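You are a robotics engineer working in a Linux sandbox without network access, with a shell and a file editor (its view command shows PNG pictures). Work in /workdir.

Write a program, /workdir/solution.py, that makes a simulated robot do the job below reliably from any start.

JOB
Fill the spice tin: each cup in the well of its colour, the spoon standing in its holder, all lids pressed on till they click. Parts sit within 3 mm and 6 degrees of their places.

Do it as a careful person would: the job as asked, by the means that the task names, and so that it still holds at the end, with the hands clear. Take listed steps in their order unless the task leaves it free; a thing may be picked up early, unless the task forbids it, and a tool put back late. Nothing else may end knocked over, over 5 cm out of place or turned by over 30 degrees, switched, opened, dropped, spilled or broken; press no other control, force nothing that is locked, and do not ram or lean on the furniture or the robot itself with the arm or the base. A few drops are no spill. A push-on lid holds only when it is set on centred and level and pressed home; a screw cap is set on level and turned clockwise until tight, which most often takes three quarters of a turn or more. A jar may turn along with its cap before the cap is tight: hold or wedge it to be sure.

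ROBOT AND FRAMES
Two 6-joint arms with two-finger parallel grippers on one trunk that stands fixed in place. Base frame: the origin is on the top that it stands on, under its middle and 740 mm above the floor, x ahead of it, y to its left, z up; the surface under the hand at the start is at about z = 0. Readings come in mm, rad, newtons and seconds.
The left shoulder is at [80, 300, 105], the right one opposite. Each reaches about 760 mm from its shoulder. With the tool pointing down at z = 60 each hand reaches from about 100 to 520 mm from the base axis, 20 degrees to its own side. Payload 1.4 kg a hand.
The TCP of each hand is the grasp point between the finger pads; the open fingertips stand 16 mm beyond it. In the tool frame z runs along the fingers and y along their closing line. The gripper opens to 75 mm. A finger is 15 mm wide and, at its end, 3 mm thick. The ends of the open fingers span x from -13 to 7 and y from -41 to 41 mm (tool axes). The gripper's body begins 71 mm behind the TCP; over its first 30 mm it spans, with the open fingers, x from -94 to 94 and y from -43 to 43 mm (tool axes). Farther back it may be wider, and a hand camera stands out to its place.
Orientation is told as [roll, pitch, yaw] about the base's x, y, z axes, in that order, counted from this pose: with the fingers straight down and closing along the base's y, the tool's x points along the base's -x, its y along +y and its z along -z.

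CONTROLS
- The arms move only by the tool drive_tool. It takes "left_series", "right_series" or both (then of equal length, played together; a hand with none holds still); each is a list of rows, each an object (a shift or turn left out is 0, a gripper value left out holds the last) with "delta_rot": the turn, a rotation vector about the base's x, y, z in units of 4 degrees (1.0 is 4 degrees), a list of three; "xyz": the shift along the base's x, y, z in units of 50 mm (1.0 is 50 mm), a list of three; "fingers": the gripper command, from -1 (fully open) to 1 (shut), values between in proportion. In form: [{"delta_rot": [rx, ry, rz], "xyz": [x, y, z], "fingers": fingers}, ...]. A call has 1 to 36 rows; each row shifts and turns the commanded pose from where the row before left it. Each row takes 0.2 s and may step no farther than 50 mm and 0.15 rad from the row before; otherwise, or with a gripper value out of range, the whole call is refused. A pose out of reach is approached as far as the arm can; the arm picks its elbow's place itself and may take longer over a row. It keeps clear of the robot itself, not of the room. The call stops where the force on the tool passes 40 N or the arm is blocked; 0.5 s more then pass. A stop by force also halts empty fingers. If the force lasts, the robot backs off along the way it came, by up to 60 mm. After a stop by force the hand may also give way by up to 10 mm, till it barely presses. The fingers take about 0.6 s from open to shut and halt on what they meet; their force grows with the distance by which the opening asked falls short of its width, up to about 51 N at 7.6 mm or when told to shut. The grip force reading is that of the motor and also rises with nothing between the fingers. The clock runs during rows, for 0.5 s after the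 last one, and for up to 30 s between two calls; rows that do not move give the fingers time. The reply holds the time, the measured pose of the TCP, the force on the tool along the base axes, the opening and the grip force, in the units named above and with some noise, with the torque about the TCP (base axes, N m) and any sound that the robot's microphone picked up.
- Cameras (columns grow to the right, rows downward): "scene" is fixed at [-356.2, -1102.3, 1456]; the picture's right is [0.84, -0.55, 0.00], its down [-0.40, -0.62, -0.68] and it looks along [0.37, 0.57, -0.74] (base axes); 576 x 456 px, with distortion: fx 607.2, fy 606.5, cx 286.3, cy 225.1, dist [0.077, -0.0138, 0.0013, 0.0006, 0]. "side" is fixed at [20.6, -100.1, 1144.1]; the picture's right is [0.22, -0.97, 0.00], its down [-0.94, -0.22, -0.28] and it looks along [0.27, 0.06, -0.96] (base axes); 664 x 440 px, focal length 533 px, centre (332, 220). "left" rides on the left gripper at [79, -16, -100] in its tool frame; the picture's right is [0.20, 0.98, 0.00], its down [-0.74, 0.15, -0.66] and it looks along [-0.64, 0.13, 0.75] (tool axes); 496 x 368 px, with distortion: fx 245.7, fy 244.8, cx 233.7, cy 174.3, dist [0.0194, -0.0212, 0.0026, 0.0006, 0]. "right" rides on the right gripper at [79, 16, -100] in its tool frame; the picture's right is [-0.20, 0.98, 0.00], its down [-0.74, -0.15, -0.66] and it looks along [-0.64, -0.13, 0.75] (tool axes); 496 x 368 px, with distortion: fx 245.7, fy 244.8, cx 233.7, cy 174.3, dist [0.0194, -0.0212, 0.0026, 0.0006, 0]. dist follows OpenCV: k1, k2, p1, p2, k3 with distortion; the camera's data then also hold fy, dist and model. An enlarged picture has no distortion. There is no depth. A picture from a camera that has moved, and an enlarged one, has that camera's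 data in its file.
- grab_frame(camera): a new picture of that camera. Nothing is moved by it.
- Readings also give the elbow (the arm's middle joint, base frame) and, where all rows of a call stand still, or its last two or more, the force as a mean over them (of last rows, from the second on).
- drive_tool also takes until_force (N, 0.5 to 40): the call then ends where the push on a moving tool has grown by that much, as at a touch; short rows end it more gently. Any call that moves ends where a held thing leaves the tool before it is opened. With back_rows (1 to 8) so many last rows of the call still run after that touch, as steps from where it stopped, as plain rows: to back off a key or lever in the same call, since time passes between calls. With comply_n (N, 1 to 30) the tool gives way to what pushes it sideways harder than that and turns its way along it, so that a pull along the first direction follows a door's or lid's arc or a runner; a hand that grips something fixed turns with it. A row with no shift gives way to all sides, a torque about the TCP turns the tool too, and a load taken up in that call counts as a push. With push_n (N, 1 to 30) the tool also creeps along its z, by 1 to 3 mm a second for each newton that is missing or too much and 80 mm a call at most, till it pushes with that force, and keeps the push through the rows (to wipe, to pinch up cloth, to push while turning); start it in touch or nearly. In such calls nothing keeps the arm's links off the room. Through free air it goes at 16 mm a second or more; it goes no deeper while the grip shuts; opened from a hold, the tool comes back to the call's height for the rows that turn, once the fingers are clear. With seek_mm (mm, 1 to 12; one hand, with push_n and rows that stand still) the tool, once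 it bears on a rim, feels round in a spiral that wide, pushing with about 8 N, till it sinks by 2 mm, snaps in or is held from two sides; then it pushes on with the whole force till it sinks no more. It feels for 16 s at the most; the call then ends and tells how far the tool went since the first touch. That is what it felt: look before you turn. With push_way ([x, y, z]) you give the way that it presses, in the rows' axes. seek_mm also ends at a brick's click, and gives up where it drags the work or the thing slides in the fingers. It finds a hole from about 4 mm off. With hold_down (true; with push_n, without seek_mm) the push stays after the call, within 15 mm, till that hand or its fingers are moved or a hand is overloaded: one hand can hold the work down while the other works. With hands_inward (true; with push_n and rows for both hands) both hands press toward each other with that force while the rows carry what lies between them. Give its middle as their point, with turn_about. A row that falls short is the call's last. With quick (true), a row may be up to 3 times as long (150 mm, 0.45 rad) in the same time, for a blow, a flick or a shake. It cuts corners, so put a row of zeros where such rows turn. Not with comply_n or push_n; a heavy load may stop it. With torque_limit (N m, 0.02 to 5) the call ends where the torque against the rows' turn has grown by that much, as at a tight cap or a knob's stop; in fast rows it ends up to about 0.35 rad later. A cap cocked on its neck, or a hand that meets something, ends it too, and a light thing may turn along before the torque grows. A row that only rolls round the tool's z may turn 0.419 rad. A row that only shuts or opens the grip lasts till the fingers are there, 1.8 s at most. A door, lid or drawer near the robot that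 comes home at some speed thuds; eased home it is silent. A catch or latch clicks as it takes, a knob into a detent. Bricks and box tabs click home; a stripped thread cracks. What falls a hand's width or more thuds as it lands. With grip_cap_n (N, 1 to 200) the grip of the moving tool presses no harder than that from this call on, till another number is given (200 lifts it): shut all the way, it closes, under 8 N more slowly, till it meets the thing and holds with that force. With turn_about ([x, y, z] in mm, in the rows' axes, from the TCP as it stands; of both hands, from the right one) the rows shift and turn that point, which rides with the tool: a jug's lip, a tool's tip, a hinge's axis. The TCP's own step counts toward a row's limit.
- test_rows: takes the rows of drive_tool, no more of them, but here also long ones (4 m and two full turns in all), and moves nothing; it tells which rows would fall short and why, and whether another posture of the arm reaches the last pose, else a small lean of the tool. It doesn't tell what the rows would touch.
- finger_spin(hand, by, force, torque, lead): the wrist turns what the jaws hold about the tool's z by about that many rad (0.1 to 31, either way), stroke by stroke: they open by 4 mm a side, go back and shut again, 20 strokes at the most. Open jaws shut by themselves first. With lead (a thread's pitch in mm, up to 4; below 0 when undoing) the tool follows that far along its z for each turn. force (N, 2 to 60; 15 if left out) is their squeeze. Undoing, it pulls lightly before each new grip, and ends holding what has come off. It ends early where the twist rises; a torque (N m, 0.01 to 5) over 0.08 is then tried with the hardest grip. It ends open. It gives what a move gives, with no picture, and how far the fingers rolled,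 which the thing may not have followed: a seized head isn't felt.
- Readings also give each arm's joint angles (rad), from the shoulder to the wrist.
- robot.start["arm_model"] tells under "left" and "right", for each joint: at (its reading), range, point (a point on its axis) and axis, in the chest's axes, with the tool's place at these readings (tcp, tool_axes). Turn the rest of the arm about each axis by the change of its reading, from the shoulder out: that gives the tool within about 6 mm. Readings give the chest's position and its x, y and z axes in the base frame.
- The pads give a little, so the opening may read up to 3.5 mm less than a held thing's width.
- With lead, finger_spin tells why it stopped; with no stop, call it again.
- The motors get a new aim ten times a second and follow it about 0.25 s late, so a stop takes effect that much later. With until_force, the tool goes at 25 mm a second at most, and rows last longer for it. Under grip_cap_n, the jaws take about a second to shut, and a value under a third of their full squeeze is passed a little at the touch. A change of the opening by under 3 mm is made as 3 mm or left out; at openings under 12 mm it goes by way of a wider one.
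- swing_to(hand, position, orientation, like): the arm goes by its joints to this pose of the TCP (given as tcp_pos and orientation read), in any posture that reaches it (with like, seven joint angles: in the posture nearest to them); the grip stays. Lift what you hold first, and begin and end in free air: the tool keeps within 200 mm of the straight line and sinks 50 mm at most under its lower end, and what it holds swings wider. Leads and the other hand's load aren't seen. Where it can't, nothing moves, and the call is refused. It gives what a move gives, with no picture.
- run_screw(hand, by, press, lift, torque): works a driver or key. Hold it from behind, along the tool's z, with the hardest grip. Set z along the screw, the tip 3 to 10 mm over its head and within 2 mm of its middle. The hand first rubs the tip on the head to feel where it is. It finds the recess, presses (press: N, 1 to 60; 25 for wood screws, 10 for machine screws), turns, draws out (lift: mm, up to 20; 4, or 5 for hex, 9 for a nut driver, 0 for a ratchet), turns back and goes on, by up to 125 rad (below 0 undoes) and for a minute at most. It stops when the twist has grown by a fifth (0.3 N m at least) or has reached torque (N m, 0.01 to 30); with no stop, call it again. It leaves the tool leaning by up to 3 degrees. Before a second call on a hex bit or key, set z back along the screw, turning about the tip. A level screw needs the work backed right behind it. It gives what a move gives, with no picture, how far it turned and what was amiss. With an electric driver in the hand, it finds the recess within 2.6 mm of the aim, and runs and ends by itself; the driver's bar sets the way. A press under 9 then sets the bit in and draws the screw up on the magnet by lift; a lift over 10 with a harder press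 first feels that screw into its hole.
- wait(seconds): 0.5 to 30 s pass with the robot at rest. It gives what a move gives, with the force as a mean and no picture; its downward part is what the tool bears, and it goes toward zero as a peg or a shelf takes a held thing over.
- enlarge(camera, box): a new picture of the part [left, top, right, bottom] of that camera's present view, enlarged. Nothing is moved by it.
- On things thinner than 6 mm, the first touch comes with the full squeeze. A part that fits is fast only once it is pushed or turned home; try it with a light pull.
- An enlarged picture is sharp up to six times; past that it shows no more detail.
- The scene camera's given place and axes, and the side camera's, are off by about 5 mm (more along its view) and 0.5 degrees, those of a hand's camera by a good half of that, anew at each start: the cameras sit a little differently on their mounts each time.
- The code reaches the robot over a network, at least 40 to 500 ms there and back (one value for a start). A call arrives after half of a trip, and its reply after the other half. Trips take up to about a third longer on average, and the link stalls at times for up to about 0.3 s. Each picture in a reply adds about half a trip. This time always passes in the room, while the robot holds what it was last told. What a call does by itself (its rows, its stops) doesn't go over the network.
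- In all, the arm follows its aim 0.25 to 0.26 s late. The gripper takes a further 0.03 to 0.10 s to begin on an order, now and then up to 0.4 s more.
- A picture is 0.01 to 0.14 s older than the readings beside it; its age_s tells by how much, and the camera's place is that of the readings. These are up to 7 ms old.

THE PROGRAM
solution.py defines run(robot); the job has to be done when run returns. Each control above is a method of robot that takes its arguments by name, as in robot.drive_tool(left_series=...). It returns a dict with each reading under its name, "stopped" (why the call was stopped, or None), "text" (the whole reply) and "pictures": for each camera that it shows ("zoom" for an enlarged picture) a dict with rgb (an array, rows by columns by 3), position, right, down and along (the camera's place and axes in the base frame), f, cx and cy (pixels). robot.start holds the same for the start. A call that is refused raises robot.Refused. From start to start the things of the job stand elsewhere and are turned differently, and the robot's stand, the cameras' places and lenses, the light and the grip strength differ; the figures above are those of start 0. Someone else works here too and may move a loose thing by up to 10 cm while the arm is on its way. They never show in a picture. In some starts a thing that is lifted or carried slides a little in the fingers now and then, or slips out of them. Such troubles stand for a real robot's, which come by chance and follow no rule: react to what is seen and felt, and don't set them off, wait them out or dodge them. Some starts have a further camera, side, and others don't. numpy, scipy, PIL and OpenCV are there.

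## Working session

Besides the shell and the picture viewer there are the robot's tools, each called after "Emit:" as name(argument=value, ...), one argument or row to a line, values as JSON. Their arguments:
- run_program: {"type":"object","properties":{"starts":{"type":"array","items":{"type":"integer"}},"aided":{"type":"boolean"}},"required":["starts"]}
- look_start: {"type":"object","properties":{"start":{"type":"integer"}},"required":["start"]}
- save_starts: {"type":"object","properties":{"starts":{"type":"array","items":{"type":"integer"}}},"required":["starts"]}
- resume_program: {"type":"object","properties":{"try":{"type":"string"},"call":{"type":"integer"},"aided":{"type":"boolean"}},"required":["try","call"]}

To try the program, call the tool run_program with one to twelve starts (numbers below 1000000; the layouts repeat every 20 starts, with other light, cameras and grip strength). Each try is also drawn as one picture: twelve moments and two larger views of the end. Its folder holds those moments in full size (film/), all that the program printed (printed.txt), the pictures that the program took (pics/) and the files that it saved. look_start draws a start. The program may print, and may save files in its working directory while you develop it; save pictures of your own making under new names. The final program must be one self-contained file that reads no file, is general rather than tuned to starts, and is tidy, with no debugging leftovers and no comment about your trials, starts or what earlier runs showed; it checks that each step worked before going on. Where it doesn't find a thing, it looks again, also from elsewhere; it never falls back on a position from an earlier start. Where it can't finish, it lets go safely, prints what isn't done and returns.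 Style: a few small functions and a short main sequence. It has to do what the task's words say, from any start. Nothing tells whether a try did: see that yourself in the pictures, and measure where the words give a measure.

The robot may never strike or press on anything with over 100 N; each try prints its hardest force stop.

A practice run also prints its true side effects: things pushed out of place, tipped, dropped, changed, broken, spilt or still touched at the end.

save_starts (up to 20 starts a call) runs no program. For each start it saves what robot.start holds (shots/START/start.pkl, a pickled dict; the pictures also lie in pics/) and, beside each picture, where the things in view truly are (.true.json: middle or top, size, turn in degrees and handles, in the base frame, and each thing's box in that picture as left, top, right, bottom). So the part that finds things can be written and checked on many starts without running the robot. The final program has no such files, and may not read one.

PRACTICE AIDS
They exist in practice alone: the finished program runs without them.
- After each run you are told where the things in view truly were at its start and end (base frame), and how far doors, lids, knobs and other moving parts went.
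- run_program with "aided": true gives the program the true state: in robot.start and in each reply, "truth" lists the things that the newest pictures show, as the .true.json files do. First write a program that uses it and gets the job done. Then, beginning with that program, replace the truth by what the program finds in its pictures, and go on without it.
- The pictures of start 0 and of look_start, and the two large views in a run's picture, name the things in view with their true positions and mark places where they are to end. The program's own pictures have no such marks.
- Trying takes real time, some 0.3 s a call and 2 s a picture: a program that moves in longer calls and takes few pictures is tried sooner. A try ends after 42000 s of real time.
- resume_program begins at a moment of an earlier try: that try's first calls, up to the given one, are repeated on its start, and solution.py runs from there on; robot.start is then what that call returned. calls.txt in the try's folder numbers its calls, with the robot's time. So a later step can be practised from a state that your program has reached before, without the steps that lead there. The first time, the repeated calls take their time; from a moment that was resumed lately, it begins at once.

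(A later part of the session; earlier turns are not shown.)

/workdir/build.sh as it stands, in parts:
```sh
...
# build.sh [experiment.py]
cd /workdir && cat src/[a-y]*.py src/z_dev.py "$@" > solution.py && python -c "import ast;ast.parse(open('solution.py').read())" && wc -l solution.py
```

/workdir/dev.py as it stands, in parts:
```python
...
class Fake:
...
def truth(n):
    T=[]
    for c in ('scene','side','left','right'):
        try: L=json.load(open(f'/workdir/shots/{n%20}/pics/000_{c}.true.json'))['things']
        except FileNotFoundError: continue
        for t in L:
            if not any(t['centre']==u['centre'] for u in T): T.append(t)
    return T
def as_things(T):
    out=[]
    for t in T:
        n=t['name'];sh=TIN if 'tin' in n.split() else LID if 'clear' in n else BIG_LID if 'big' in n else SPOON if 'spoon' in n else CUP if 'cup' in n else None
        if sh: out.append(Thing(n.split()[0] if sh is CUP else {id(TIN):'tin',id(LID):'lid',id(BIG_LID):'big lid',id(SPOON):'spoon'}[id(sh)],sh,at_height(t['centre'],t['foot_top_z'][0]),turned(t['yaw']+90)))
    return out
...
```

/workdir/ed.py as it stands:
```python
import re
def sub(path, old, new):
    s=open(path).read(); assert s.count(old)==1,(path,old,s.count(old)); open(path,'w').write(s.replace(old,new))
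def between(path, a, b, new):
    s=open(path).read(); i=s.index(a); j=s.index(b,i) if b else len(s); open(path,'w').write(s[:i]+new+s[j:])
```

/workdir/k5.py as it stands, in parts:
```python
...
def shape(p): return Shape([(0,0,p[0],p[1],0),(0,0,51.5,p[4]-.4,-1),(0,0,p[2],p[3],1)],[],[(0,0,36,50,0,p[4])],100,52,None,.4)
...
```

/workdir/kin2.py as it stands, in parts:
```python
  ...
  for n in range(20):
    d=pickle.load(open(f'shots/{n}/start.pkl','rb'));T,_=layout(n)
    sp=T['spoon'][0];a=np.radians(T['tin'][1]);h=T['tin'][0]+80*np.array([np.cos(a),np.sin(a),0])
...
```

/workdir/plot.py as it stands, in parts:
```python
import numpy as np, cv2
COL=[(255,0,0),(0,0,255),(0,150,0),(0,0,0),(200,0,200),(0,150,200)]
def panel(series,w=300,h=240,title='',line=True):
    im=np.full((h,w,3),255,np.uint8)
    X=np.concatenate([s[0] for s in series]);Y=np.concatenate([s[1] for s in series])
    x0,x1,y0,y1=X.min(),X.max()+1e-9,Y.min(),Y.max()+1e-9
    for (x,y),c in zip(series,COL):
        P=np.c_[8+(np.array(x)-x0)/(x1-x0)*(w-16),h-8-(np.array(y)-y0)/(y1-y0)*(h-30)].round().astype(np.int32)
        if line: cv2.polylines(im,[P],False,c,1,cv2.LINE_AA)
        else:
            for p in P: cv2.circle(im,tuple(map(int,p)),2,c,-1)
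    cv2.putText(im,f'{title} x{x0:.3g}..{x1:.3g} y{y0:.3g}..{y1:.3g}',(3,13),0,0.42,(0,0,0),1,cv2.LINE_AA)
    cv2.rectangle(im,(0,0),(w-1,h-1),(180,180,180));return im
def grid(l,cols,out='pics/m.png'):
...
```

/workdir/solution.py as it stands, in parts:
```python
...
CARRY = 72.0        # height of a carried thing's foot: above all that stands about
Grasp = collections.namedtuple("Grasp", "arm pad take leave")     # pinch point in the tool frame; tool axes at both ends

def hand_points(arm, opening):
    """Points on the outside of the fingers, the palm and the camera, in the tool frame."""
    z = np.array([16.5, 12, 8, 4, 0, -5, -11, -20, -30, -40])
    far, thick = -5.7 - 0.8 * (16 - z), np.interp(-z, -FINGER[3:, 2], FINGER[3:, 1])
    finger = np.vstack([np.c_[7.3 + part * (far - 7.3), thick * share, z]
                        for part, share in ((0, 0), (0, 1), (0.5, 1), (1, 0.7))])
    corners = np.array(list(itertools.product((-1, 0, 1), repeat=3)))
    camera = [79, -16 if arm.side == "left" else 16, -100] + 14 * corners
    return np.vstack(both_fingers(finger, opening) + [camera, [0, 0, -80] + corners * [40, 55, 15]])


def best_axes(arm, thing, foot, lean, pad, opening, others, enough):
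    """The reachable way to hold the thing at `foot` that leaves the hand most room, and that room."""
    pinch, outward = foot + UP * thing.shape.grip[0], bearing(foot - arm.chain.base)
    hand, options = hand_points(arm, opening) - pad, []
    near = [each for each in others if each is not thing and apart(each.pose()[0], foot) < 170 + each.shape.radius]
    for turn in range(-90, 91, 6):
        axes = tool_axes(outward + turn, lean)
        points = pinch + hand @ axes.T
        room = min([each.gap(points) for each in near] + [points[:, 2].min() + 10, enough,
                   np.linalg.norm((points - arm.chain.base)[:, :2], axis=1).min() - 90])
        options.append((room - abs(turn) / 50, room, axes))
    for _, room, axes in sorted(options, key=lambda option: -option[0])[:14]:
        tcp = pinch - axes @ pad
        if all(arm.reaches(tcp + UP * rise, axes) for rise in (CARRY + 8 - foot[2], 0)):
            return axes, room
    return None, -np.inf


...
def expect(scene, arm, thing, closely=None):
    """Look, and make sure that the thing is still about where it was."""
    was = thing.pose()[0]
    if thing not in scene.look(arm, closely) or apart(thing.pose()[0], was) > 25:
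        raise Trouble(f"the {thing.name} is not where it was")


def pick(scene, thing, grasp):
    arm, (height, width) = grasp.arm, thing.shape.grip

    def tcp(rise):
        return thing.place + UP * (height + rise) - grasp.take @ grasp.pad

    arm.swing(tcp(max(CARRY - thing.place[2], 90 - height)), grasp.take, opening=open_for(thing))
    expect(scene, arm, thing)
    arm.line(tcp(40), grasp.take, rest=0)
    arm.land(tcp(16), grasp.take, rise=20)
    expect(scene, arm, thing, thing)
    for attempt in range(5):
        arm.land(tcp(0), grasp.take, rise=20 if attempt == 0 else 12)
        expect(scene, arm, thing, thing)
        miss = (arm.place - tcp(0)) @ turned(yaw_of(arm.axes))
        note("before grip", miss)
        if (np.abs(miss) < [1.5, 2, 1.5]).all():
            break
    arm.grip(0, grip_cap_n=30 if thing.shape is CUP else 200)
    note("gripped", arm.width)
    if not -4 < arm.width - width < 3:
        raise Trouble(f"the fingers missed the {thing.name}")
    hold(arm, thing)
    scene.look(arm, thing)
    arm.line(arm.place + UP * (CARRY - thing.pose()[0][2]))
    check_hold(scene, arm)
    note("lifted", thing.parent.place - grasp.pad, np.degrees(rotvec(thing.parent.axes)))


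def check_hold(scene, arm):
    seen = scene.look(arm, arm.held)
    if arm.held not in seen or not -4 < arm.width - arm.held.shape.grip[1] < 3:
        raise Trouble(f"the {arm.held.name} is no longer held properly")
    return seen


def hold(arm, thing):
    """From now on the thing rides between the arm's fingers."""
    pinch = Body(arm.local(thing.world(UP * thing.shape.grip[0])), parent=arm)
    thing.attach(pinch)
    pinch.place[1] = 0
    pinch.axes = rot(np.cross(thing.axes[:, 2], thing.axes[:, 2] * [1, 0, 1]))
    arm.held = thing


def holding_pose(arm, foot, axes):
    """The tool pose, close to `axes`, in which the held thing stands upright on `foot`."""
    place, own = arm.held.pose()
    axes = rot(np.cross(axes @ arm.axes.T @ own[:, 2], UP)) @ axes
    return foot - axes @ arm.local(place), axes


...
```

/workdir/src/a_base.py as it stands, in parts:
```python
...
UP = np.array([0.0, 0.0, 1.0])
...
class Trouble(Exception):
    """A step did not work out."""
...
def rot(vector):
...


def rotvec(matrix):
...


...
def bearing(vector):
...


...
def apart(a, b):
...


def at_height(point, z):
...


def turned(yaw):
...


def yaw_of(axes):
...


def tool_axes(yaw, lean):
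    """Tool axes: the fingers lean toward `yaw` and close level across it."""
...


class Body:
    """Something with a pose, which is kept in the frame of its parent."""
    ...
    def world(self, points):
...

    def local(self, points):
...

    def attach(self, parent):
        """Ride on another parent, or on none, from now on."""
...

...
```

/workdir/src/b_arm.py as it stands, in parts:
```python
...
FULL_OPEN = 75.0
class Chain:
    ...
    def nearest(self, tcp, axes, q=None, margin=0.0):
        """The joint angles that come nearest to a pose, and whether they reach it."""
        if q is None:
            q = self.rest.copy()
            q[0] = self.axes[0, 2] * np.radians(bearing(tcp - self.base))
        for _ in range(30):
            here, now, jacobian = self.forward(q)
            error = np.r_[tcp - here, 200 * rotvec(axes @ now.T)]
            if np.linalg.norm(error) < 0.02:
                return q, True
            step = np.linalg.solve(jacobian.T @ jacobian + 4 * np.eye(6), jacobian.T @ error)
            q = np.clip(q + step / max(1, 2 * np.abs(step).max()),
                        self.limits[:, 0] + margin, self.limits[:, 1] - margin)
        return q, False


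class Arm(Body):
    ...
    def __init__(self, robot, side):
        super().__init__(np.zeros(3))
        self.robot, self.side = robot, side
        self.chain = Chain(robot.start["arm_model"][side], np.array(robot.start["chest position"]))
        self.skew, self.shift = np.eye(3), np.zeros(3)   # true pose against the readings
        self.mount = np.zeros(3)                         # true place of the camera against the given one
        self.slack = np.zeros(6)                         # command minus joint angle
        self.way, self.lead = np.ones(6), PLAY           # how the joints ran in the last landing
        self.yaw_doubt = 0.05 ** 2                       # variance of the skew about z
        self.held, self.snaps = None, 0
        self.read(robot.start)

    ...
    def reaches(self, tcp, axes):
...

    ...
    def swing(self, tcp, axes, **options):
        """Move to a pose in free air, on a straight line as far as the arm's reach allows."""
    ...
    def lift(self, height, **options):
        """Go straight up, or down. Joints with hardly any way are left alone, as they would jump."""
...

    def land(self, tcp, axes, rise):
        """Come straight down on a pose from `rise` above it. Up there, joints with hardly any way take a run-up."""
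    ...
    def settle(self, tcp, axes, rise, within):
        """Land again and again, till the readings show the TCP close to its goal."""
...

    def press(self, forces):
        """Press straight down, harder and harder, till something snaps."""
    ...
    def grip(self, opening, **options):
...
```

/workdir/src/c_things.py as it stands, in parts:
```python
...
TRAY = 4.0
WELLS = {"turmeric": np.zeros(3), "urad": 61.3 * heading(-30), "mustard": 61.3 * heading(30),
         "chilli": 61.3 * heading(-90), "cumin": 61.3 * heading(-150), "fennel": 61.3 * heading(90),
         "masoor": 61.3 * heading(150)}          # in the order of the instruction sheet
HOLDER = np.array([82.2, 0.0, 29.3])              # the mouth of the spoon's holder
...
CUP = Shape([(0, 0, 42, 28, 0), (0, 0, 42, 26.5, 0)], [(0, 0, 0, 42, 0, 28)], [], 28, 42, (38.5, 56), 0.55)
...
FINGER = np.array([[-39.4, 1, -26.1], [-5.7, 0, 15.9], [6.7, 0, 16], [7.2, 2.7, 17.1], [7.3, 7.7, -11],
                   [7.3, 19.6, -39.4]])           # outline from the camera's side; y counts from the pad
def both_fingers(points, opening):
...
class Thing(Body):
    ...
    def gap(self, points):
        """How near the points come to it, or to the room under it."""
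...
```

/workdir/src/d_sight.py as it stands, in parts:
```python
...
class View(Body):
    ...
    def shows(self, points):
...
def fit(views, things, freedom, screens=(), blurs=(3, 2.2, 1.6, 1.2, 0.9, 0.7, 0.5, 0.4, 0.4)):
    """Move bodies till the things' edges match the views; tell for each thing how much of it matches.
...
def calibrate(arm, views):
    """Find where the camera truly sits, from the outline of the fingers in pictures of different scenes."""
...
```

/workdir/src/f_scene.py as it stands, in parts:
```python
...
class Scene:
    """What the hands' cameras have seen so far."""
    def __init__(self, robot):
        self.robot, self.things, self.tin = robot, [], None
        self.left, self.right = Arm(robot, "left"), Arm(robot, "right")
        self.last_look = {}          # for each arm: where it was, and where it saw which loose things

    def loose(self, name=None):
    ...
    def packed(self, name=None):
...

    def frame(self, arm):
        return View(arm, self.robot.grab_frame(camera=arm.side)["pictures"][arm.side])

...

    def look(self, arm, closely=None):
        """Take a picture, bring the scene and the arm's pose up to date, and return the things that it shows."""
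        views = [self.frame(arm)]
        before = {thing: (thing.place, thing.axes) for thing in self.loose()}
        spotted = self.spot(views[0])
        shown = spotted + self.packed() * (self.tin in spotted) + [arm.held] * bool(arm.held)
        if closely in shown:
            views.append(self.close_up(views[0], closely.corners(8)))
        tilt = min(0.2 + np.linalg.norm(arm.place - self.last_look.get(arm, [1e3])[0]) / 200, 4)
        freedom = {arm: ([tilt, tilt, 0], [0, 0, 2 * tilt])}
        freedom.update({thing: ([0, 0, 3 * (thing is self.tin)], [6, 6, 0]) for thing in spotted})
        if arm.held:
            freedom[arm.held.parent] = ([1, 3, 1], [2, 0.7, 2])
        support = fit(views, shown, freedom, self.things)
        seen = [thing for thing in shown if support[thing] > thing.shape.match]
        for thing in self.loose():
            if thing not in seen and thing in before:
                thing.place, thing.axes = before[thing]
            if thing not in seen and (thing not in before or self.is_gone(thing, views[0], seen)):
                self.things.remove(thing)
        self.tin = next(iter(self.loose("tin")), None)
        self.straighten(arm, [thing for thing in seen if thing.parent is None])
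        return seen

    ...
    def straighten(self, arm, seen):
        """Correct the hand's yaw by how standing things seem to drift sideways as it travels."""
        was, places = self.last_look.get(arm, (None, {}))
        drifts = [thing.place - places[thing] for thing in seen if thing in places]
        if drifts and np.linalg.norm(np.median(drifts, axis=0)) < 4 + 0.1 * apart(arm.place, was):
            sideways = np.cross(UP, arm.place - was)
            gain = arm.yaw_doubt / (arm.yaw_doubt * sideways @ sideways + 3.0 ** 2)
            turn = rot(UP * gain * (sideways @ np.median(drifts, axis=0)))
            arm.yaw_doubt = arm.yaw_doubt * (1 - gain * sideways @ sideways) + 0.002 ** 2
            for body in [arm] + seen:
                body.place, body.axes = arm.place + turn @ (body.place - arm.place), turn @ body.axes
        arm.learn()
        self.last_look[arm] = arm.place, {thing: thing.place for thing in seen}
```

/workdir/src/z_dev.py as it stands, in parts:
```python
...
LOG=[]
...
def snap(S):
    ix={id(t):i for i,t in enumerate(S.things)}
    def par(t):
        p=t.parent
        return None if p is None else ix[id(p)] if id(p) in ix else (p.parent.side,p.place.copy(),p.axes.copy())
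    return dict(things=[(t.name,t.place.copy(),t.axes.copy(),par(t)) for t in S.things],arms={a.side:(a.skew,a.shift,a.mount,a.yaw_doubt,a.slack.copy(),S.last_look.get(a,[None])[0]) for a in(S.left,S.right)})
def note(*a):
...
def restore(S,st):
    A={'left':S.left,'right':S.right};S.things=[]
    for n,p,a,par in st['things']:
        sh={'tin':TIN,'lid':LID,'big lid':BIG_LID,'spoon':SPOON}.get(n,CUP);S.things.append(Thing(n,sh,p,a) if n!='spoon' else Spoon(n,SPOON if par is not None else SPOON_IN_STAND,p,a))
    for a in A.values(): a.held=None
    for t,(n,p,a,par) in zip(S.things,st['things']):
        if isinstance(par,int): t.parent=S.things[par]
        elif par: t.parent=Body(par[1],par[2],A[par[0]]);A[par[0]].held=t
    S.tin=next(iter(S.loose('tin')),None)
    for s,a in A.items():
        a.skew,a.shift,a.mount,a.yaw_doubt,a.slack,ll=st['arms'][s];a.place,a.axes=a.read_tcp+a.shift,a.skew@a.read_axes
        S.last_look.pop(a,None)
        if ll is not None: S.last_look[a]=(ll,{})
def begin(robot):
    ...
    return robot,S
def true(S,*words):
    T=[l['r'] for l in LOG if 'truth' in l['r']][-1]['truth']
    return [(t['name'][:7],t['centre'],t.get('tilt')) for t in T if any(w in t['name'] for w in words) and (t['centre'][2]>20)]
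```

```bash
cd /workdir && cat > /tmp/e.py <<'E'
from ed import *
p='src/f_scene.py'
sub(p,'''        self.last_look = {}          # for each arm: where it was, and where it saw which loose things
''','''        self.homes = []              # where things stood on the left tray at first
        self.last_look = {}          # for each arm: its place, its joints, and where it saw which loose things
''')
sub(p,'''    def look(self, arm, closely=None):
        """Take a picture, bring the scene and the arm's pose up to date, and return the things that it shows."""
''','''    def look(self, arm, closely=None, unsure=None):
        """Take a picture, bring the scene and the arm's pose up to date, and return the things that it shows."""
''')
between(p,"        tilt = min(0.2","        support = fit(",'''        tilt = min(0.2 + 2 * np.abs(arm.q - self.last_look.get(arm, [0, 9])[1]).max(), 4)
        freedom = {arm: ([tilt, tilt, 0], [0, 0, 2 * tilt])}
        freedom.update({thing: ([0, 0, 0], [0.7, 0.7, 0]) for thing in shown if thing.shape is CUP and thing.parent is self.tin})
        freedom.update({thing: ([0, 0, 3 * (thing is self.tin)], [6, 6, 0]) for thing in spotted})
        if arm.held:
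            freedom[arm.held.parent] = ([1, 1.5, 1], [2, 0.7, 2])
        if unsure:
            freedom[unsure] = ([3, 3, 0], [2, 2, 3])
''')
sub(p,"was, places = self.last_look.get(arm, (None, {}))","was, _, places = self.last_look.get(arm, (None, None, {}))")
sub(p,"self.last_look[arm] = arm.place, {thing","self.last_look[arm] = arm.place, arm.q, {thing")
p='src/z_dev.py'
sub(p,"S.last_look.get(a,[None])[0])","S.last_look.get(a,[None,None])[:2])")
sub(p,"if ll is not None: S.last_look[a]=(ll,{})","if ll is not None and ll[0] is not None: S.last_look[a]=(ll[0],ll[1],{}) if len(ll)==2 else (ll,a.q,{})")
sub(p,"    return dict(things=","    return dict(homes=list(S.homes),things=")
sub(p,"    for a in A.values(): a.held=None\n","    for a in A.values(): a.held=None\n    S.homes=st.get('homes',[])\n")
E
PYTHONPATH=. python /tmp/e.py
cat > src/g_handle.py <<'E'
# ---------------------------------------------------------------- planning a grasp

CARRY = 72.0        # height of a carried thing's foot: above all that stands about
CLEAR = 92.0        # least height of the TCP on its way about
LEANS, STEEP_LEANS = (10, 15, 20), (10, 15, 20, 25, 30, 35)
Grasp = collections.namedtuple("Grasp", "arm pad take leave")     # pinch point in the tool frame; tool axes at both ends


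def hand_points(arm, opening):
    """Points on the outside of the fingers, the palm and the camera, in the tool frame."""
    z = np.array([16.5, 12, 8, 4, 0, -5, -11, -20, -30, -40])
    far, thick = -5.7 - 0.8 * (16 - z), np.interp(-z, -FINGER[3:, 2], FINGER[3:, 1])
    finger = np.vstack([np.c_[7.3 + part * (far - 7.3), thick * share, z]
                        for part, share in ((0, 0), (0, 1), (0.5, 1), (1, 0.7))])
    corners = np.array(list(itertools.product((-1, 0, 1), repeat=3)))
    camera = [79, -16 if arm.side == "left" else 16, -100] + 14 * corners
    return np.vstack(both_fingers(finger, opening) + [camera, [0, 0, -80] + corners * [40, 55, 15]])


def best_axes(scene, arm, thing, foot, lean, pad, opening, enough):
    """The reachable way to hold the thing at `foot` that leaves the hand most room, and that room."""
    pinch, outward = foot + UP * thing.shape.grip[0], bearing(foot - arm.chain.base)
    hand, options = hand_points(arm, opening) - pad, []
    near = [each for each in scene.things if each is not thing and apart(each.pose()[0], foot) < 170 + each.shape.radius]
    for turn in range(-90, 91, 6):
        axes = tool_axes(outward + turn, lean)
        points = pinch + hand @ axes.T
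        room = min([each.gap(points) for each in near] + [points[:, 2].min() + 10, enough,
                   np.linalg.norm((points - arm.chain.base)[:, :2], axis=1).min() - 90])
        options.append((room - abs(turn) / 50, room, axes))
    for _, room, axes in sorted(options, key=lambda option: -option[0])[:14]:
        tcp = pinch - axes @ pad
        if all(arm.reaches(tcp + UP * rise, axes) for rise in (CARRY + 8 - foot[2], 0)):
            return axes, room
    return None, -np.inf


def plan_grasp(scene, arm, thing, start, goal, leans):
    """How the arm can take the thing at `start` and set it down at `goal`; None if it cannot."""
    offsets, plans = (-1.0, -3.5, 1.5) if thing.shape is CUP else (1.0,), []
    for lean, offset in itertools.product(leans, offsets):
        pad = np.array([offset, 0, 10])
        leave, room = best_axes(scene, arm, thing, goal, lean, pad, thing.shape.grip[1] + 5, 6)
        take, space = best_axes(scene, arm, thing, start, lean, pad, open_for(thing), 12)
        score = min(room, space / 2) - leans.index(lean) / 2 - offsets.index(offset) / 3
        if room > 0.5 and space > 3:
            plans.append((score, Grasp(arm, pad, take, leave)))
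            if score > 4:
                break
    note("plan", arm.side, thing.name, [round(plan[0], 1) for plan in plans])
    return max(plans, key=lambda plan: plan[0], default=(0, None))[1]


def open_for(thing):
    return min(thing.shape.grip[1] + 26, FULL_OPEN)


def room_at(scene, thing, place):
    """How far the thing would be from all others, if it stood there."""
    return min(apart(place, each.place) - each.shape.radius - thing.shape.radius
               for each in scene.loose() if each is not thing)


# ---------------------------------------------------------------- handling

def park(scene, arm):
    place = np.array([300.0, 420.0 if arm is scene.left else -450.0, 140.0])
    if np.linalg.norm(arm.place - place) > 30:
        arm.swing(place, tool_axes(0, 10))


def make_way(scene, arm):
    park(scene, scene.right if arm is scene.left else scene.left)


def expect(scene, arm, thing, closely=None):
    """Look, and make sure that the thing is still about where it was."""
    was = thing.pose()[0]
    if thing not in scene.look(arm, closely) and thing in scene.loose():
        scene.forget(thing)
    if thing not in scene.things or apart(thing.pose()[0], was) > 25:
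        raise Trouble(f"the {thing.name} is not where it was")


def holds(arm, thing):
    return -4 < arm.width - thing.shape.grip[1] < 3


def pick(scene, thing, grasp):
    arm, height = grasp.arm, thing.shape.grip[0]

    def tcp():
        return thing.pose()[0] + UP * height - grasp.take @ grasp.pad

    make_way(scene, arm)
    top = max(CLEAR - tcp()[2], CARRY - thing.pose()[0][2])
    arm.swing(tcp() + UP * top, grasp.take, opening=open_for(thing))
    expect(scene, arm, thing)
    for _ in range(5):
        arm.land(tcp() + UP * 18, grasp.take, top - 28)
        expect(scene, arm, thing, thing)
        miss = (arm.place - tcp()) @ turned(yaw_of(arm.axes))
        note("over", thing.name, miss)
        if (np.abs(miss[:2]) < [1.8, 2.5]).all():
            break
    arm.lift(tcp()[2] - arm.place[2])
    note("down", (arm.place - tcp()) @ turned(yaw_of(arm.axes)))
    if np.linalg.norm(arm.place - tcp()) > 3.5:
        arm.settle(tcp(), grasp.take, top - 10, 1.5)
    arm.grip(0, grip_cap_n=30 if thing.shape is CUP else 200)
    if not holds(arm, thing):
        arm.grip(open_for(thing))
        raise Trouble(f"the fingers missed the {thing.name}")
    hold(arm, thing)
    scene.look(arm, thing)
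    note("gripped", arm.width, thing.parent.place - grasp.pad, np.degrees(rotvec(thing.parent.axes)))
    arm.lift(CARRY - thing.pose()[0][2])
    check_hold(scene, arm)
    note("lifted", thing.parent.place - grasp.pad, np.degrees(rotvec(thing.parent.axes)))


def hold(arm, thing):
    """From now on the thing rides between the arm's fingers."""
    arm.origin = thing.pose()[0], arm.axes
    pinch = Body(arm.local(thing.world(UP * thing.shape.grip[0])), parent=arm)
    thing.attach(pinch)
    pinch.place[1] = 0
    pinch.axes = rot(np.cross(thing.axes[:, 2], thing.axes[:, 2] * [1, 0, 1]))
    arm.held = thing


def check_hold(scene, arm, target=None):
    """Look, and make sure that the held thing is still held, and that its target shows."""
    seen = scene.look(arm, target and arm.held)
    if arm.held not in seen or not holds(arm, arm.held):
        raise Trouble(f"the {arm.held.name} is no longer held properly")
    if target and target not in seen:
        raise Trouble(f"the {target.name} is not where it was")


def holding_pose(arm, foot, axes):
    """The tool pose, close to `axes`, in which the held thing stands upright on `foot`."""
    place, own = arm.held.pose()
    axes = rot(np.cross(axes @ arm.axes.T @ own[:, 2], UP)) @ axes
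    return foot - axes @ arm.local(place), axes


def let_go(arm, parent, opening):
    arm.grip(opening)
    arm.held.attach(parent)
    arm.held = None


def rise_clear(arm):
    if arm.place[2] < CLEAR:
        arm.lift(CLEAR + 5 - arm.place[2])


def set_down(scene, arm, foot, axes):
    """Stand the held thing on the tray, at about `foot`."""
    thing = arm.held
    arm.swing(*holding_pose(arm, at_height(foot, CARRY + 3), axes))
    scene.look(arm)
    places = [at_height(foot, TRAY) + [x, y, 0] for x, y in itertools.product(range(-12, 13, 3), repeat=2)]
    foot = max(places, key=lambda place: min(room_at(scene, thing, place), 14) - apart(place, foot) / 10)
    if room_at(scene, thing, foot) < 4:
        raise Trouble(f"there is no room for the {thing.name}")
    arm.land(*holding_pose(arm, foot - 3 * UP, axes), CARRY - TRAY)
    let_go(arm, None, open_for(thing))
    thing.place, thing.axes = at_height(thing.place, TRAY), turned(yaw_of(thing.axes))
    rise_clear(arm)
    expect(scene, arm, thing)


def insert(scene, grasp, base, seat, depth, within):
    """Lower the held thing on to its seat, a place in the frame of `base` that lies `depth` below its mouth."""
    arm = grasp.arm

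    def miss():
        return arm.held.pose()[0] - base.world(seat)

    arm.swing(*holding_pose(arm, at_height(base.world(seat), CARRY + 3), grasp.leave))
    check_hold(scene, arm, scene.tin)
    note("top", miss(), np.degrees(arm.held.pose()[1][:2, 2]))
    for attempt in range(8):
        above = base.world(seat) + UP * (depth + 6)
        arm.settle(*holding_pose(arm, above, grasp.leave), CARRY - above[2], 0.7 * within)
        note("settled", miss())
        check_hold(scene, arm, scene.tin)
        note("mouth", miss(), np.degrees(arm.held.pose()[1][:2, 2]), true(scene, arm.held.name))
        if np.hypot(*miss()[:2]) < within * (1 + attempt / 6):
            arm.lift(-miss()[2] - 4)
            check_hold(scene, arm, scene.tin)
            note("sunk", miss(), np.degrees(arm.held.pose()[1][:2, 2]), arm.force, true(scene, arm.held.name))
            if miss()[2] < 0.6 * depth and np.hypot(*miss()[:2]) < 3:
                return
    raise Trouble(f"the {arm.held.name} does not go in")


E
cat > src/h_job.py <<'E'
# ---------------------------------------------------------------- finding things

SWEEP = [(250, -270, -70), (290, -130, -70), (310, 40, -70), (330, -40, 70), (310, 150, 70), (260, 320, 70)]


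def lookouts(scene, arm, shift=(0, 0)):
    """Poses from which the arm's camera overlooks its side of the table."""
    places = [(np.array([x + shift[0], arm.chain.base[1] + y + shift[1], 135]), yaw) for x, y, yaw in SWEEP]
    return [(arm, place, tool_axes(yaw, 8)) for place, yaw in places
            if place[1] < 480 and arm.reaches(place, tool_axes(yaw, 8))]


def survey(scene):
    """Sweep each camera over the table: once to see how it sits on its hand, and back to see what is where."""
    for arm in (scene.right, scene.left):
        make_way(scene, arm)
        poses, views = lookouts(scene, arm), []
        for _, place, axes in poses[1:]:
            arm.swing(place, axes)
            views.append(scene.frame(arm))
        calibrate(arm, views)
        for _, place, axes in poses[::-1]:
            arm.swing(place, axes)
            scene.look(arm)
        note("mount", arm.mount, np.degrees(rotvec(arm.skew)), arm.shift)
    scene.homes = [thing.place for thing in scene.loose() if thing.place[1] > find(scene, "tin").place[1] + 100]
    note("survey", [(thing.name, thing.place[:2].round().tolist()) for thing in scene.things])


def find(scene, name):
    """A loose thing of that name, the nearest to the right arm. If none is known, the cameras search for one."""
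    poses = [pose for arm in (scene.right, scene.left) for shift in ((0, 0), (-70, 65), (30, -60))
             for pose in lookouts(scene, arm, shift)] if not scene.loose(name) else []
    poses.sort(key=lambda pose: apart(pose[1], scene.last_seen.get(name, scene.right.place)))
    while not scene.loose(name):
        if not poses:
            raise Trouble(f"the {name} is not to be found")
        arm, place, axes = poses.pop(0)
        make_way(scene, arm)
        arm.swing(place, axes, opening=FULL_OPEN)
        note("search", name, place, [thing.name for thing in scene.look(arm)])
    return min(scene.loose(name), key=lambda thing: apart(thing.place, scene.right.chain.base))


def bring_nearer(scene, thing, goal):
    """The left hand moves the thing to a free spot of its tray from which the right hand can take it."""
    spots = {tuple(((a + b) / 2).round()) for a, b in itertools.combinations_with_replacement(scene.homes, 2)}
    spots = [np.array(spot) for spot in spots if room_at(scene, thing, spot) > 8]
    spots.sort(key=lambda spot: apart(spot, scene.right.chain.base) - 3 * min(room_at(scene, thing, spot), 30))
    for leans, spot in itertools.product((LEANS, STEEP_LEANS), spots[:6]):
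        grasp = plan_grasp(scene, scene.left, thing, thing.place, spot, STEEP_LEANS)
        if grasp and plan_grasp(scene, scene.right, thing, spot, goal, leans):
            pick(scene, thing, grasp)
            return set_down(scene, scene.left, spot, grasp.leave)


def fetch(scene, name, goal):
    """Pick a thing up with the right hand, in such a way that it can be set down at `goal`."""
    thing = find(scene, name)
    grasp = plan_grasp(scene, scene.right, thing, thing.place, goal, LEANS)
    if grasp is None and thing.place[1] > scene.tin.place[1] + 100:
        bring_nearer(scene, thing, goal)
    grasp = grasp or plan_grasp(scene, scene.right, thing, thing.place, goal, STEEP_LEANS)
    if grasp is None:
        raise Trouble(f"there is no way to move the {name}")
    pick(scene, thing, grasp)
    return thing, grasp


# ---------------------------------------------------------------- the steps

def check_seat(scene, arm, thing, seat):
    """Draw the hand back and see that the thing sits upright at its seat, a place in its parent's frame."""
    rise_clear(arm)
    seen = scene.look(arm, thing, unsure=thing)
    off, tilt = thing.place - seat, np.degrees(np.hypot(*thing.axes[:2, 2]))
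    note("seated", thing.name, thing in seen, off, tilt, true(scene, thing.name))
    if thing not in seen or np.hypot(*off[:2]) > 3.5 or off[2] > 3.5 or tilt > 6:
        raise Trouble(f"the {thing.name} does not sit right")
    thing.place, thing.axes = at_height(thing.place, seat[2]), turned(yaw_of(thing.axes))


def seat_cup(scene, name):
    seat = WELLS[name] + UP * 4
    cup, grasp = fetch(scene, name, find(scene, "tin").world(seat))
    insert(scene, grasp, scene.tin, seat, 7.7, 1.3)
    let_go(grasp.arm, scene.tin, 61)
    check_seat(scene, grasp.arm, cup, seat)


def press_on(scene, name, base, seat, depth):
    """Set a lid on, let go of its knob, and press beside the knob till it clicks."""
    lid, grasp = fetch(scene, name, base.world(seat))
    arm, snaps = grasp.arm, grasp.arm.snaps
    insert(scene, grasp, base, seat + UP, depth, 1.0)
    let_go(arm, base, lid.shape.grip[1] + 6)
    arm.lift(-6)
    arm.press((10, 16, 22, 28, 33))
    if arm.snaps == snaps:
        raise Trouble(f"the {name} did not click")
    lid.place = at_height(lid.place, seat[2])
    check_seat(scene, arm, lid, seat)


def close_cup(scene, name):
    press_on(scene, "lid", scene.packed(name)[0], UP * 37, 4)


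def close_tin(scene):
    press_on(scene, "big lid", find(scene, "tin"), UP * 41, 8)


E
cat > /tmp/e.py <<'E'
from ed import *
p='src/f_scene.py'
sub(p,'''        self.last_look = {} ''','''        self.last_seen = {}          # by name: where a thing that has been lost was last seen
        self.last_look = {} ''')
sub(p,'''                self.things.remove(thing)
''','''                self.forget(thing)
''')
sub(p,'''    def frame(self, arm):''','''    def forget(self, thing):
        self.things.remove(thing)
        self.last_seen[thing.name] = thing.pose()[0]

    def frame(self, arm):''')
p='src/b_arm.py'
sub(p,"        self.held, self.snaps = None, 0\n","        self.held, self.origin = None, None              # what it holds; where and how it took that\n        self.snaps = 0\n")
p='src/z_dev.py'
between(p,"def true(",None,'''def true(S,*words):
    T=[l['r'] for l in LOG if 'truth' in l['r']]
    if not T: return ''
    T=T[-1]['truth'];tin=[t for t in T if t['name']=='round spice tin']
    if not tin: return ''
    c,A=np.array(tin[0]['centre']),turned(tin[0]['yaw']+90)
    return [(t['name'][:7],((t['centre']-c)@A)[:2].round(1).tolist(),t['foot_top_z'][0],t.get('tilt')) for t in T if any(w in t['name'] for w in words) and apart(t['centre'],c)<110]
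''')
E
PYTHONPATH=. python /tmp/e.py
cat > t6.py <<'E'
from dev import *
note=lambda *a:None
import dev;dev.note=note
for n in range(20):
    st=pickle.load(open(f'shots/{n}/start.pkl','rb'));S=Scene(Fake(st));S.things=as_things(truth(n));S.tin=S.loose('tin')[0]
    S.homes=[t.place for t in S.loose() if t.place[1]>S.tin.place[1]+100];out=[];t0=time.process_time()
    if n==0: print([len(lookouts(S,a,s)) for a in(S.right,S.left) for s in((0,0),(-70,65),(30,-60))])
    for sp in S.loose('spoon'): sp.parent=S.tin;sp.place=at_height(HOLDER,4);sp.axes=np.eye(3)
    def desc(g): return '%d'%round(np.degrees(np.arccos(-g.take[2,2])))
    def pick(S,t,g): out.append(('L' if g.arm is S.left else 'R')+desc(g))
    def set_down(S,a,spot,ax): cur.place=spot;out[-1]+='>'
    dev.pick=pick;dev.set_down=set_down
    def do(name,base,seat):
        global cur
        if not S.loose(name): out.append('('+name+')');return
        cur=find(S,name)
        try: t,g=fetch(S,name,base.world(seat))
        except Trouble as e: out.append('FAIL:'+name);t=cur;g=None
        if g and t.shape is CUP:
            P=base.world(seat)+UP*38.5+(hand_points(g.arm,61)-g.pad)@g.leave.T;out[-1]+='[%.1f]'%min(e.gap(P) for e in S.things if e is not t)
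        t.parent=base;t.place=seat;t.axes=np.eye(3)
    for w in WELLS: do(w,S.tin,WELLS[w]+UP*4)
    for w in WELLS:
        if S.packed(w): do('lid',S.packed(w)[0],UP*37)
    do('big lid',S.tin,UP*41)
    print(n,' '.join(out).replace('> ','>'),'%.0fs'%(time.process_time()-t0))
E
python t6.py
```

```text
[6, 6, 6, 5, 4, 5]
0 L10>R30[38.6] L10>R30[7.3] R10[6.1] L10>R10[6.7] R20[6.9] L10>R10[5.2] L10>R30[3.8] R10 R10 R10 L10>R10 L10>R10 L10>R10 L10>R10 (big lid) 10s
1 R20[50.1] L10>R10[5.8] R10[5.4] R15[7.1] R10[5.9] R35[6.7] R10[1.3] R10 R10 R10 R10 R20 L10>R10 L10>R10 (big lid) 14s
2 L10>R30[38.6] L10>R30[7.7] R15[5.3] L10>R10[7.0] R20[5.7] L10>R10[4.5] L10>R25[2.8] R10 R10 R10 L10>R10 L10>R10 L10>R10 L10>R10 (big lid) 10s
3 L10>R25[43.7] L10>R25[7.4] R10[5.8] L10>R10[6.9] R15[7.3] L10>R10[6.9] R20[2.2] R10 R10 R10 L10>R10 L10>R10 L10>R10 L10>R10 (big lid) 8s
4 R10[54.0] R20[6.6] R10[5.4] R10[6.8] R10[6.6] L10>R10[6.0] R10[1.8] R10 R10 R10 R10 R20 L10>R10 L10>R10 (big lid) 3s
5 R20[50.1] L10>R10[5.7] R10[5.4] R15[7.1] R10[6.7] L10>R10[6.8] R15[1.3] R10 R10 R10 R20 L15>R10 L10>R10 L10>R10 (big lid) 4s
6 R10[55.0] R15[6.0] R10[5.1] R10[7.1] R10[6.3] R20[6.7] R10[1.2] R10 R10 R10 R10 R15 L10>R10 L10>R10 (big lid) 2s
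7 FAIL:turmeric L10>R15[5.9] R10[6.2] L10>R10[6.2] R10[6.0] L10>R10[6.4] R20[2.3] R10 R10 R10 R20 L10>R10 L10>R10 L10>R10 (big lid) 21s
8 L10>R30[38.6] L10>R30[6.6] R15[5.9] L10>R10[6.6] R20[5.9] L10>R20[7.2] L10>R25[2.8] R10 R10 R15 L10>R10 L10>R10 L10>R10 L10>R10 (big lid) 23s
9 R15[53.8] L10>R10[5.5] R10[5.6] R10[6.0] R10[6.5] L10>R10[6.6] R10[1.3] R10 R10 R10 R10 R20 L10>R10 L10>R10 (big lid) 3s
10 R10[55.0] R10[5.1] R10[5.3] R10[6.5] R10[5.4] R15[7.3] R10[1.2] R10 R10 R10 R10 R10 R20 L10>R10 (big lid) 1s
11 L10>R30[37.1] L10>R30[6.3] R15[5.7] L10>R10[6.8] R20[6.3] L10>R10[5.3] L10>R25[2.7] R10 R10 R10 L10>R10 L10>R10 L10>R10 L10>R10 (big lid) 10s
12 L10>R20[50.1] L10>R20[6.5] R10[5.8] L10>R10[6.5] R10[6.6] L10>R10[7.2] R20[2.4] R10 R10 R10 R20 L10>R10 L10>R10 L10>R10 (big lid) 7s
13 L10>R10[55.0] L10>R10[5.6] R10[6.0] R20[6.4] R10[6.4] L10>R10[7.2] R15[1.3] R10 R10 R10 L10>R10 L10>R10 L10>R10 (lid) R10 4s
14 L10>R20[50.1] L10>R20[6.5] R10[5.7] L10>R10[6.5] R20[5.9] L10>R10[6.4] L10>R25[2.5] R10 R10 R10 L10>R10 L10>R10 L10>R10 L10>R10 R10 10s
15 L10>R25[43.7] L10>R25[6.3] R10[6.0] L10>R10[6.4] R20[6.6] L10>R10[6.1] R20[2.3] R10 R10 R10 L10>R10 L10>R10 L10>R10 L10>R10 (big lid) 9s
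16 L10>R30[37.1] L10>R30[6.1] R15[6.5] L10>R10[6.7] R20[5.9] L10>R15[5.9] L10>R25[2.6] R10 R10 R10 L10>R10 L10>R10 L10>R10 L10>R10 R10 10s
17 R20[50.1] L10>R10[5.5] R10[6.1] R15[7.0] R10[6.5] L10>R10[6.1] R10[1.7] R10 R10 R10 R20 L15>R10 L10>R10 L10>R10 (big lid) 4s
18 L10>R25[43.7] L10>R25[7.2] R10[5.6] L10>R10[7.1] R15[6.9] L10>R10[7.1] R20[2.5] R10 R10 R10 L10>R10 L10>R10 L10>R10 L10>R10 (big lid) 8s
19 FAIL:turmeric L10>R15[6.1] R10[5.4] L10>R10[6.8] R15[6.4] FAIL:fennel R20[2.2] FAIL:lid R10 R10 R20 L10>R10 L10>R10 L10>R10 (big lid) 34s
```

```bash
cd /workdir && cat > /tmp/t.py <<'E'
from dev import *
import dev;dev.note=lambda *a:None
for n,name in((7,'turmeric'),(19,'turmeric'),(19,'fennel')):
    st=pickle.load(open(f'shots/{n}/start.pkl','rb'));S=Scene(Fake(st));S.things=as_things(truth(n));S.tin=S.loose('tin')[0];L=S.left
    t=S.loose(name)[0];print(n,name,t.place,S.tin.place,L.chain.base,L.chain.limits.T)
    pinch=t.place+UP*38.5;out=bearing(t.place-L.chain.base);pad=np.array([-1,0,10.])
    for lean in(0,10,20):
        row=[]
        for turn in range(-90,91,15):
            A=tool_axes(out+turn,lean);P=pinch+(hand_points(L,75)-pad)@A.T
            row.append('%d:%s%s/%d'%(turn,'Y' if L.reaches(pinch-A@pad,A) else 'n','Y' if L.reaches(pinch-A@pad+76*UP,A) else 'n',np.linalg.norm((P-L.chain.base)[:,:2],axis=1).min()))
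        print(lean,' '.join(row))
E
PYTHONPATH=. python /tmp/t.py
```

```text
Traceback (most recent call last):
  File "/tmp/t.py", line 1, in <module>
    from dev import *
  File "/workdir/dev.py", line 2, in <module>
    for _f in sorted(glob.glob('/workdir/src/[a-y]*.py')): exec(compile(open(_f).read(),_f,'exec'))
                                                           ~~~~^^^^^^^^^^^^^^^^^^^^^^^^^^^^^^^^^^^^
  File "/workdir/src/a_base.py", line 5, in <module>
    import cv2
ModuleNotFoundError: No module named 'cv2'
```

```bash
cd /workdir && echo "$PYTHONPATH"; cp /tmp/t.py tt.py; python tt.py
```

```text
7 turmeric [194. 276.   4.] [ 332. -100.    0.] [ 59.9 300.   64.1] [[-2.58 -1.54  0.03 -1.54  0.03 -2.06]
 [ 3.02  2.06  3.05  1.54  3.11  2.06]]
0 -90:YY/79 -75:YY/76 -60:YY/68 -45:YY/66 -30:YY/45 -15:YY/37 0:YY/42 15:YY/52 30:YY/74 45:YY/69 60:YY/68 75:YY/76 90:YY/79
10 -90:Yn/79 -75:YY/76 -60:YY/63 -45:YY/55 -30:YY/38 -15:YY/18 0:YY/22 15:YY/41 30:YY/60 45:YY/55 60:YY/63 75:YY/76 90:Yn/79
20 -90:Yn/79 -75:YY/75 -60:YY/62 -45:YY/46 -30:YY/38 -15:YY/5 0:YY/5 15:YY/37 30:YY/45 45:YY/46 60:YY/62 75:YY/75 90:Yn/79
19 turmeric [188. 278.   4.] [ 310. -105.    0.] [ 60.  300.1  64.1] [[-2.58 -1.54  0.03 -1.54  0.03 -2.06]
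 [ 3.02  2.06  3.05  1.54  3.11  2.06]]
0 -90:Yn/73 -75:YY/70 -60:YY/62 -45:YY/61 -30:YY/39 -15:YY/31 0:YY/35 15:YY/47 30:YY/69 45:YY/62 60:YY/62 75:YY/70 90:Yn/73
10 -90:Yn/73 -75:YY/70 -60:YY/57 -45:YY/49 -30:YY/34 -15:YY/11 0:YY/15 15:YY/37 30:YY/54 45:YY/49 60:YY/57 75:YY/70 90:Yn/73
20 -90:Yn/72 -75:Yn/68 -60:YY/57 -45:YY/40 -30:YY/34 -15:YY/3 0:YY/2 15:YY/35 30:YY/39 45:YY/40 60:YY/57 75:Yn/68 90:Yn/72
19 fennel [190. 370.   4.] [ 310. -105.    0.] [ 60.  300.1  64.1] [[-2.58 -1.54  0.03 -1.54  0.03 -2.06]
 [ 3.02  2.06  3.05  1.54  3.11  2.06]]
0 -90:YY/90 -75:YY/87 -60:YY/79 -45:YY/75 -30:YY/55 -15:YY/49 0:YY/53 15:YY/63 30:YY/83 45:YY/80 60:YY/79 75:YY/87 90:YY/90
10 -90:YY/91 -75:YY/88 -60:YY/74 -45:YY/67 -30:YY/45 -15:YY/29 0:YY/33 15:YY/49 30:YY/71 45:YY/67 60:YY/74 75:YY/88 90:YY/91
20 -90:Yn/90 -75:YY/86 -60:YY/72 -45:YY/57 -30:YY/43 -15:YY/14 0:YY/16 15:YY/41 30:YY/56 45:YY/57 60:YY/72 75:YY/86 90:Yn/90
```

```bash
cd /workdir && cat > /tmp/e.py <<'E'
from ed import *
p='src/b_arm.py'
sub(p,'''            q = np.clip(q + step / max(1, 2 * np.abs(step).max()),
                        self.limits[:, 0] + margin, self.limits[:, 1] - margin)
        return q, False''','''            q = np.clip(q + step / max(1, 2 * np.abs(step).max()),
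                        self.limits[:, 0] + margin, self.limits[:, 1] - margin)
        return q, False''')
p='src/g_handle.py'
sub(p,"corners * [40, 55, 15]","corners * [40, 45, 15]")
sub(p,"axis=1).min() - 90])","axis=1).min() - 62])")
sub(p,"[:14]:","[:20]:")
sub(p,"LEANS, STEEP_LEANS = (10, 15, 20), (10, 15, 20, 25, 30, 35)\n","LEANS = ((10, 15, 20), (25,), (30,), (35,))      # of the fingers; the first are preferred\nANY_LEAN = sum(LEANS, ())\n")
sub(p,'''        take, space = best_axes(scene, arm, thing, start, lean, pad, open_for(thing), 12)
        score = min(room, space / 2) - leans.index(lean) / 2 - offsets.index(offset) / 3
        if room > 0.5 and space > 3:
''','''        take, space = best_axes(scene, arm, thing, start, lean, pad, open_for(thing), 12)
        score = min(room, space / 2) - leans.index(lean) / 2 - offsets.index(offset) / 3
        if room > 0.5 and space > 3:
''')
sub(p,'''    hand, options = hand_points(arm, opening) - pad, []
''','''    hand, options = hand_points(arm, opening) - pad, []
    if apart(foot, arm.chain.base) > 450 + 5 * lean:
        return None, -np.inf
''')
p='src/h_job.py'
between(p,"def bring_nearer","# ---------------------------------------------------------------- the steps",'''def bring_nearer(scene, thing, goal, leans):
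    """If it helps, the left hand moves the thing to a free spot of its tray from which the right hand can take it."""
    spots = {tuple(((a + b) / 2).round()) for a, b in itertools.combinations_with_replacement(scene.homes, 2)}
    spots = [np.array(spot) for spot in spots if room_at(scene, thing, spot) > 8]
    spots.sort(key=lambda spot: apart(spot, scene.right.chain.base) - 3 * min(room_at(scene, thing, spot), 30))
    for spot in spots[:4]:
        grasp = (plan_grasp(scene, scene.right, thing, spot, goal, leans)
                 and plan_grasp(scene, scene.left, thing, thing.place, spot, ANY_LEAN))
        if grasp:
            pick(scene, thing, grasp)
            set_down(scene, scene.left, spot, grasp.leave)
            return True
    return False


def fetch(scene, name, goal):
    """Pick a thing up with the right hand, in such a way that it can be set down at `goal`."""
    thing = find(scene, name)
    for leans in LEANS:
        grasp = plan_grasp(scene, scene.right, thing, thing.place, goal, leans)
        if grasp is None and bring_nearer(scene, thing, goal, leans):
            grasp = plan_grasp(scene, scene.right, thing, thing.place, goal, ANY_LEAN)
        if grasp:
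            pick(scene, thing, grasp)
            return thing, grasp
    raise Trouble(f"there is no way to move the {name}")


''')
E
python /tmp/e.py; python t6.py
```

```text
[6, 6, 6, 5, 4, 5]
0 L10>R30[39.8] L10>R30[7.3] R10[6.1] L10>R10[6.7] R20[6.9] L10>R10[5.2] L10>R30[3.8] R10 R10 R10 L10>R10 L10>R10 L10>R10 L10>R10 (big lid) 7s
1 R20[51.7] L10>R10[5.8] R10[5.4] R15[7.1] R10[5.9] L10>R10[6.6] R10[1.3] R10 R10 R10 R10 R20 L10>R10 L10>R10 (big lid) 2s
2 L10>R30[39.8] L10>R30[7.7] R15[5.3] L10>R10[7.0] R20[5.7] L10>R10[4.5] L10>R25[2.8] R10 R10 R10 L10>R10 L10>R10 L10>R10 L10>R10 (big lid) 6s
3 L10>R25[45.0] L10>R25[7.4] R10[5.8] L10>R10[6.9] R15[7.3] L10>R10[6.9] R20[2.2] R10 R10 R10 L10>R10 L10>R10 L10>R10 L10>R10 (big lid) 6s
4 R10[54.0] R20[6.6] R10[5.4] R10[6.8] R10[6.6] L10>R10[6.0] R10[1.8] R10 R10 R10 R10 R20 L10>R10 L10>R10 (big lid) 2s
5 R20[51.7] L10>R10[5.7] R10[5.4] R15[7.1] R10[6.7] L10>R10[6.8] R15[1.3] R10 R10 R10 R20 L15>R10 L10>R10 L10>R10 (big lid) 2s
6 R10[55.0] R15[6.0] R10[5.1] R10[7.1] R10[6.3] R20[6.7] R10[1.2] R10 R10 R10 R10 R15 L10>R10 L10>R10 (big lid) 2s
7 L10>R15[48.0] L10>R15[5.9] R10[6.2] L10>R10[6.2] R10[6.0] L10>R10[6.4] R20[2.3] R10 R10 R10 R20 L10>R10 L10>R10 L10>R10 (big lid) 4s
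8 L10>R30[39.8] L10>R30[6.6] R15[5.9] L10>R10[6.6] R20[5.9] L10>R20[7.2] L10>R25[2.8] R10 R10 R15 L10>R10 L10>R10 L10>R10 L10>R10 (big lid) 9s
9 R15[53.8] L10>R10[5.5] R10[5.6] R10[6.0] R10[6.5] L10>R10[6.6] R10[1.3] R10 R10 R10 R10 R20 L10>R10 L10>R10 (big lid) 2s
10 R10[55.0] R10[5.1] R10[5.3] R10[6.5] R10[6.8] R15[7.3] R10[1.2] R10 R10 R10 R10 R10 R20 L10>R10 (big lid) 1s
11 L10>R30[38.1] L10>R30[6.3] R15[5.7] L10>R10[6.8] R20[6.3] L10>R10[5.3] L10>R25[2.7] R10 R10 R10 L10>R10 L10>R10 L10>R10 L10>R10 (big lid) 7s
12 L10>R20[51.7] L10>R20[6.5] R10[5.8] L10>R10[6.5] R10[6.6] L10>R10[7.2] R20[2.4] R10 R10 R10 R20 L10>R10 L10>R10 L10>R10 (big lid) 4s
13 L10>R10[55.0] L10>R10[5.6] R10[6.0] R20[6.4] R10[6.4] L10>R10[7.2] R15[1.3] R10 R10 R10 L10>R10 L10>R10 L10>R10 (lid) R10 2s
14 L10>R20[51.7] L10>R20[6.5] R10[5.7] L10>R10[6.5] R20[5.9] L10>R10[6.4] L10>R25[2.5] R10 R10 R10 L10>R10 L10>R10 L10>R10 L10>R10 R10 6s
15 L10>R25[45.0] L10>R25[6.3] R10[6.0] L10>R10[6.4] R20[6.6] L10>R10[6.1] R20[2.3] R10 R10 R10 L10>R10 L10>R10 L10>R10 L10>R10 (big lid) 6s
16 L10>R30[38.1] L10>R30[6.1] R15[6.5] L10>R10[6.7] R20[5.9] L10>R15[5.9] L10>R25[2.6] R10 R10 R10 L10>R10 L10>R10 L10>R10 L10>R10 R10 7s
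17 R20[51.7] L10>R10[5.5] R10[6.1] R15[7.0] R10[6.5] L10>R10[6.1] R10[1.7] R10 R10 R10 R20 L15>R10 L10>R10 L10>R10 (big lid) 2s
18 L10>R25[45.0] L10>R25[7.2] R10[5.6] L10>R10[7.1] R15[6.9] L10>R10[7.1] R20[2.5] R10 R10 R10 L10>R10 L10>R10 L10>R10 L10>R10 (big lid) 5s
19 L10>R15[49.7] L10>R15[6.1] R10[5.4] L10>R10[6.8] R15[6.4] L10>R10[6.5] R20[2.2] R10 R10 R10 R20 L10>R10 L10>R10 L10>R10 (big lid) 5s
```

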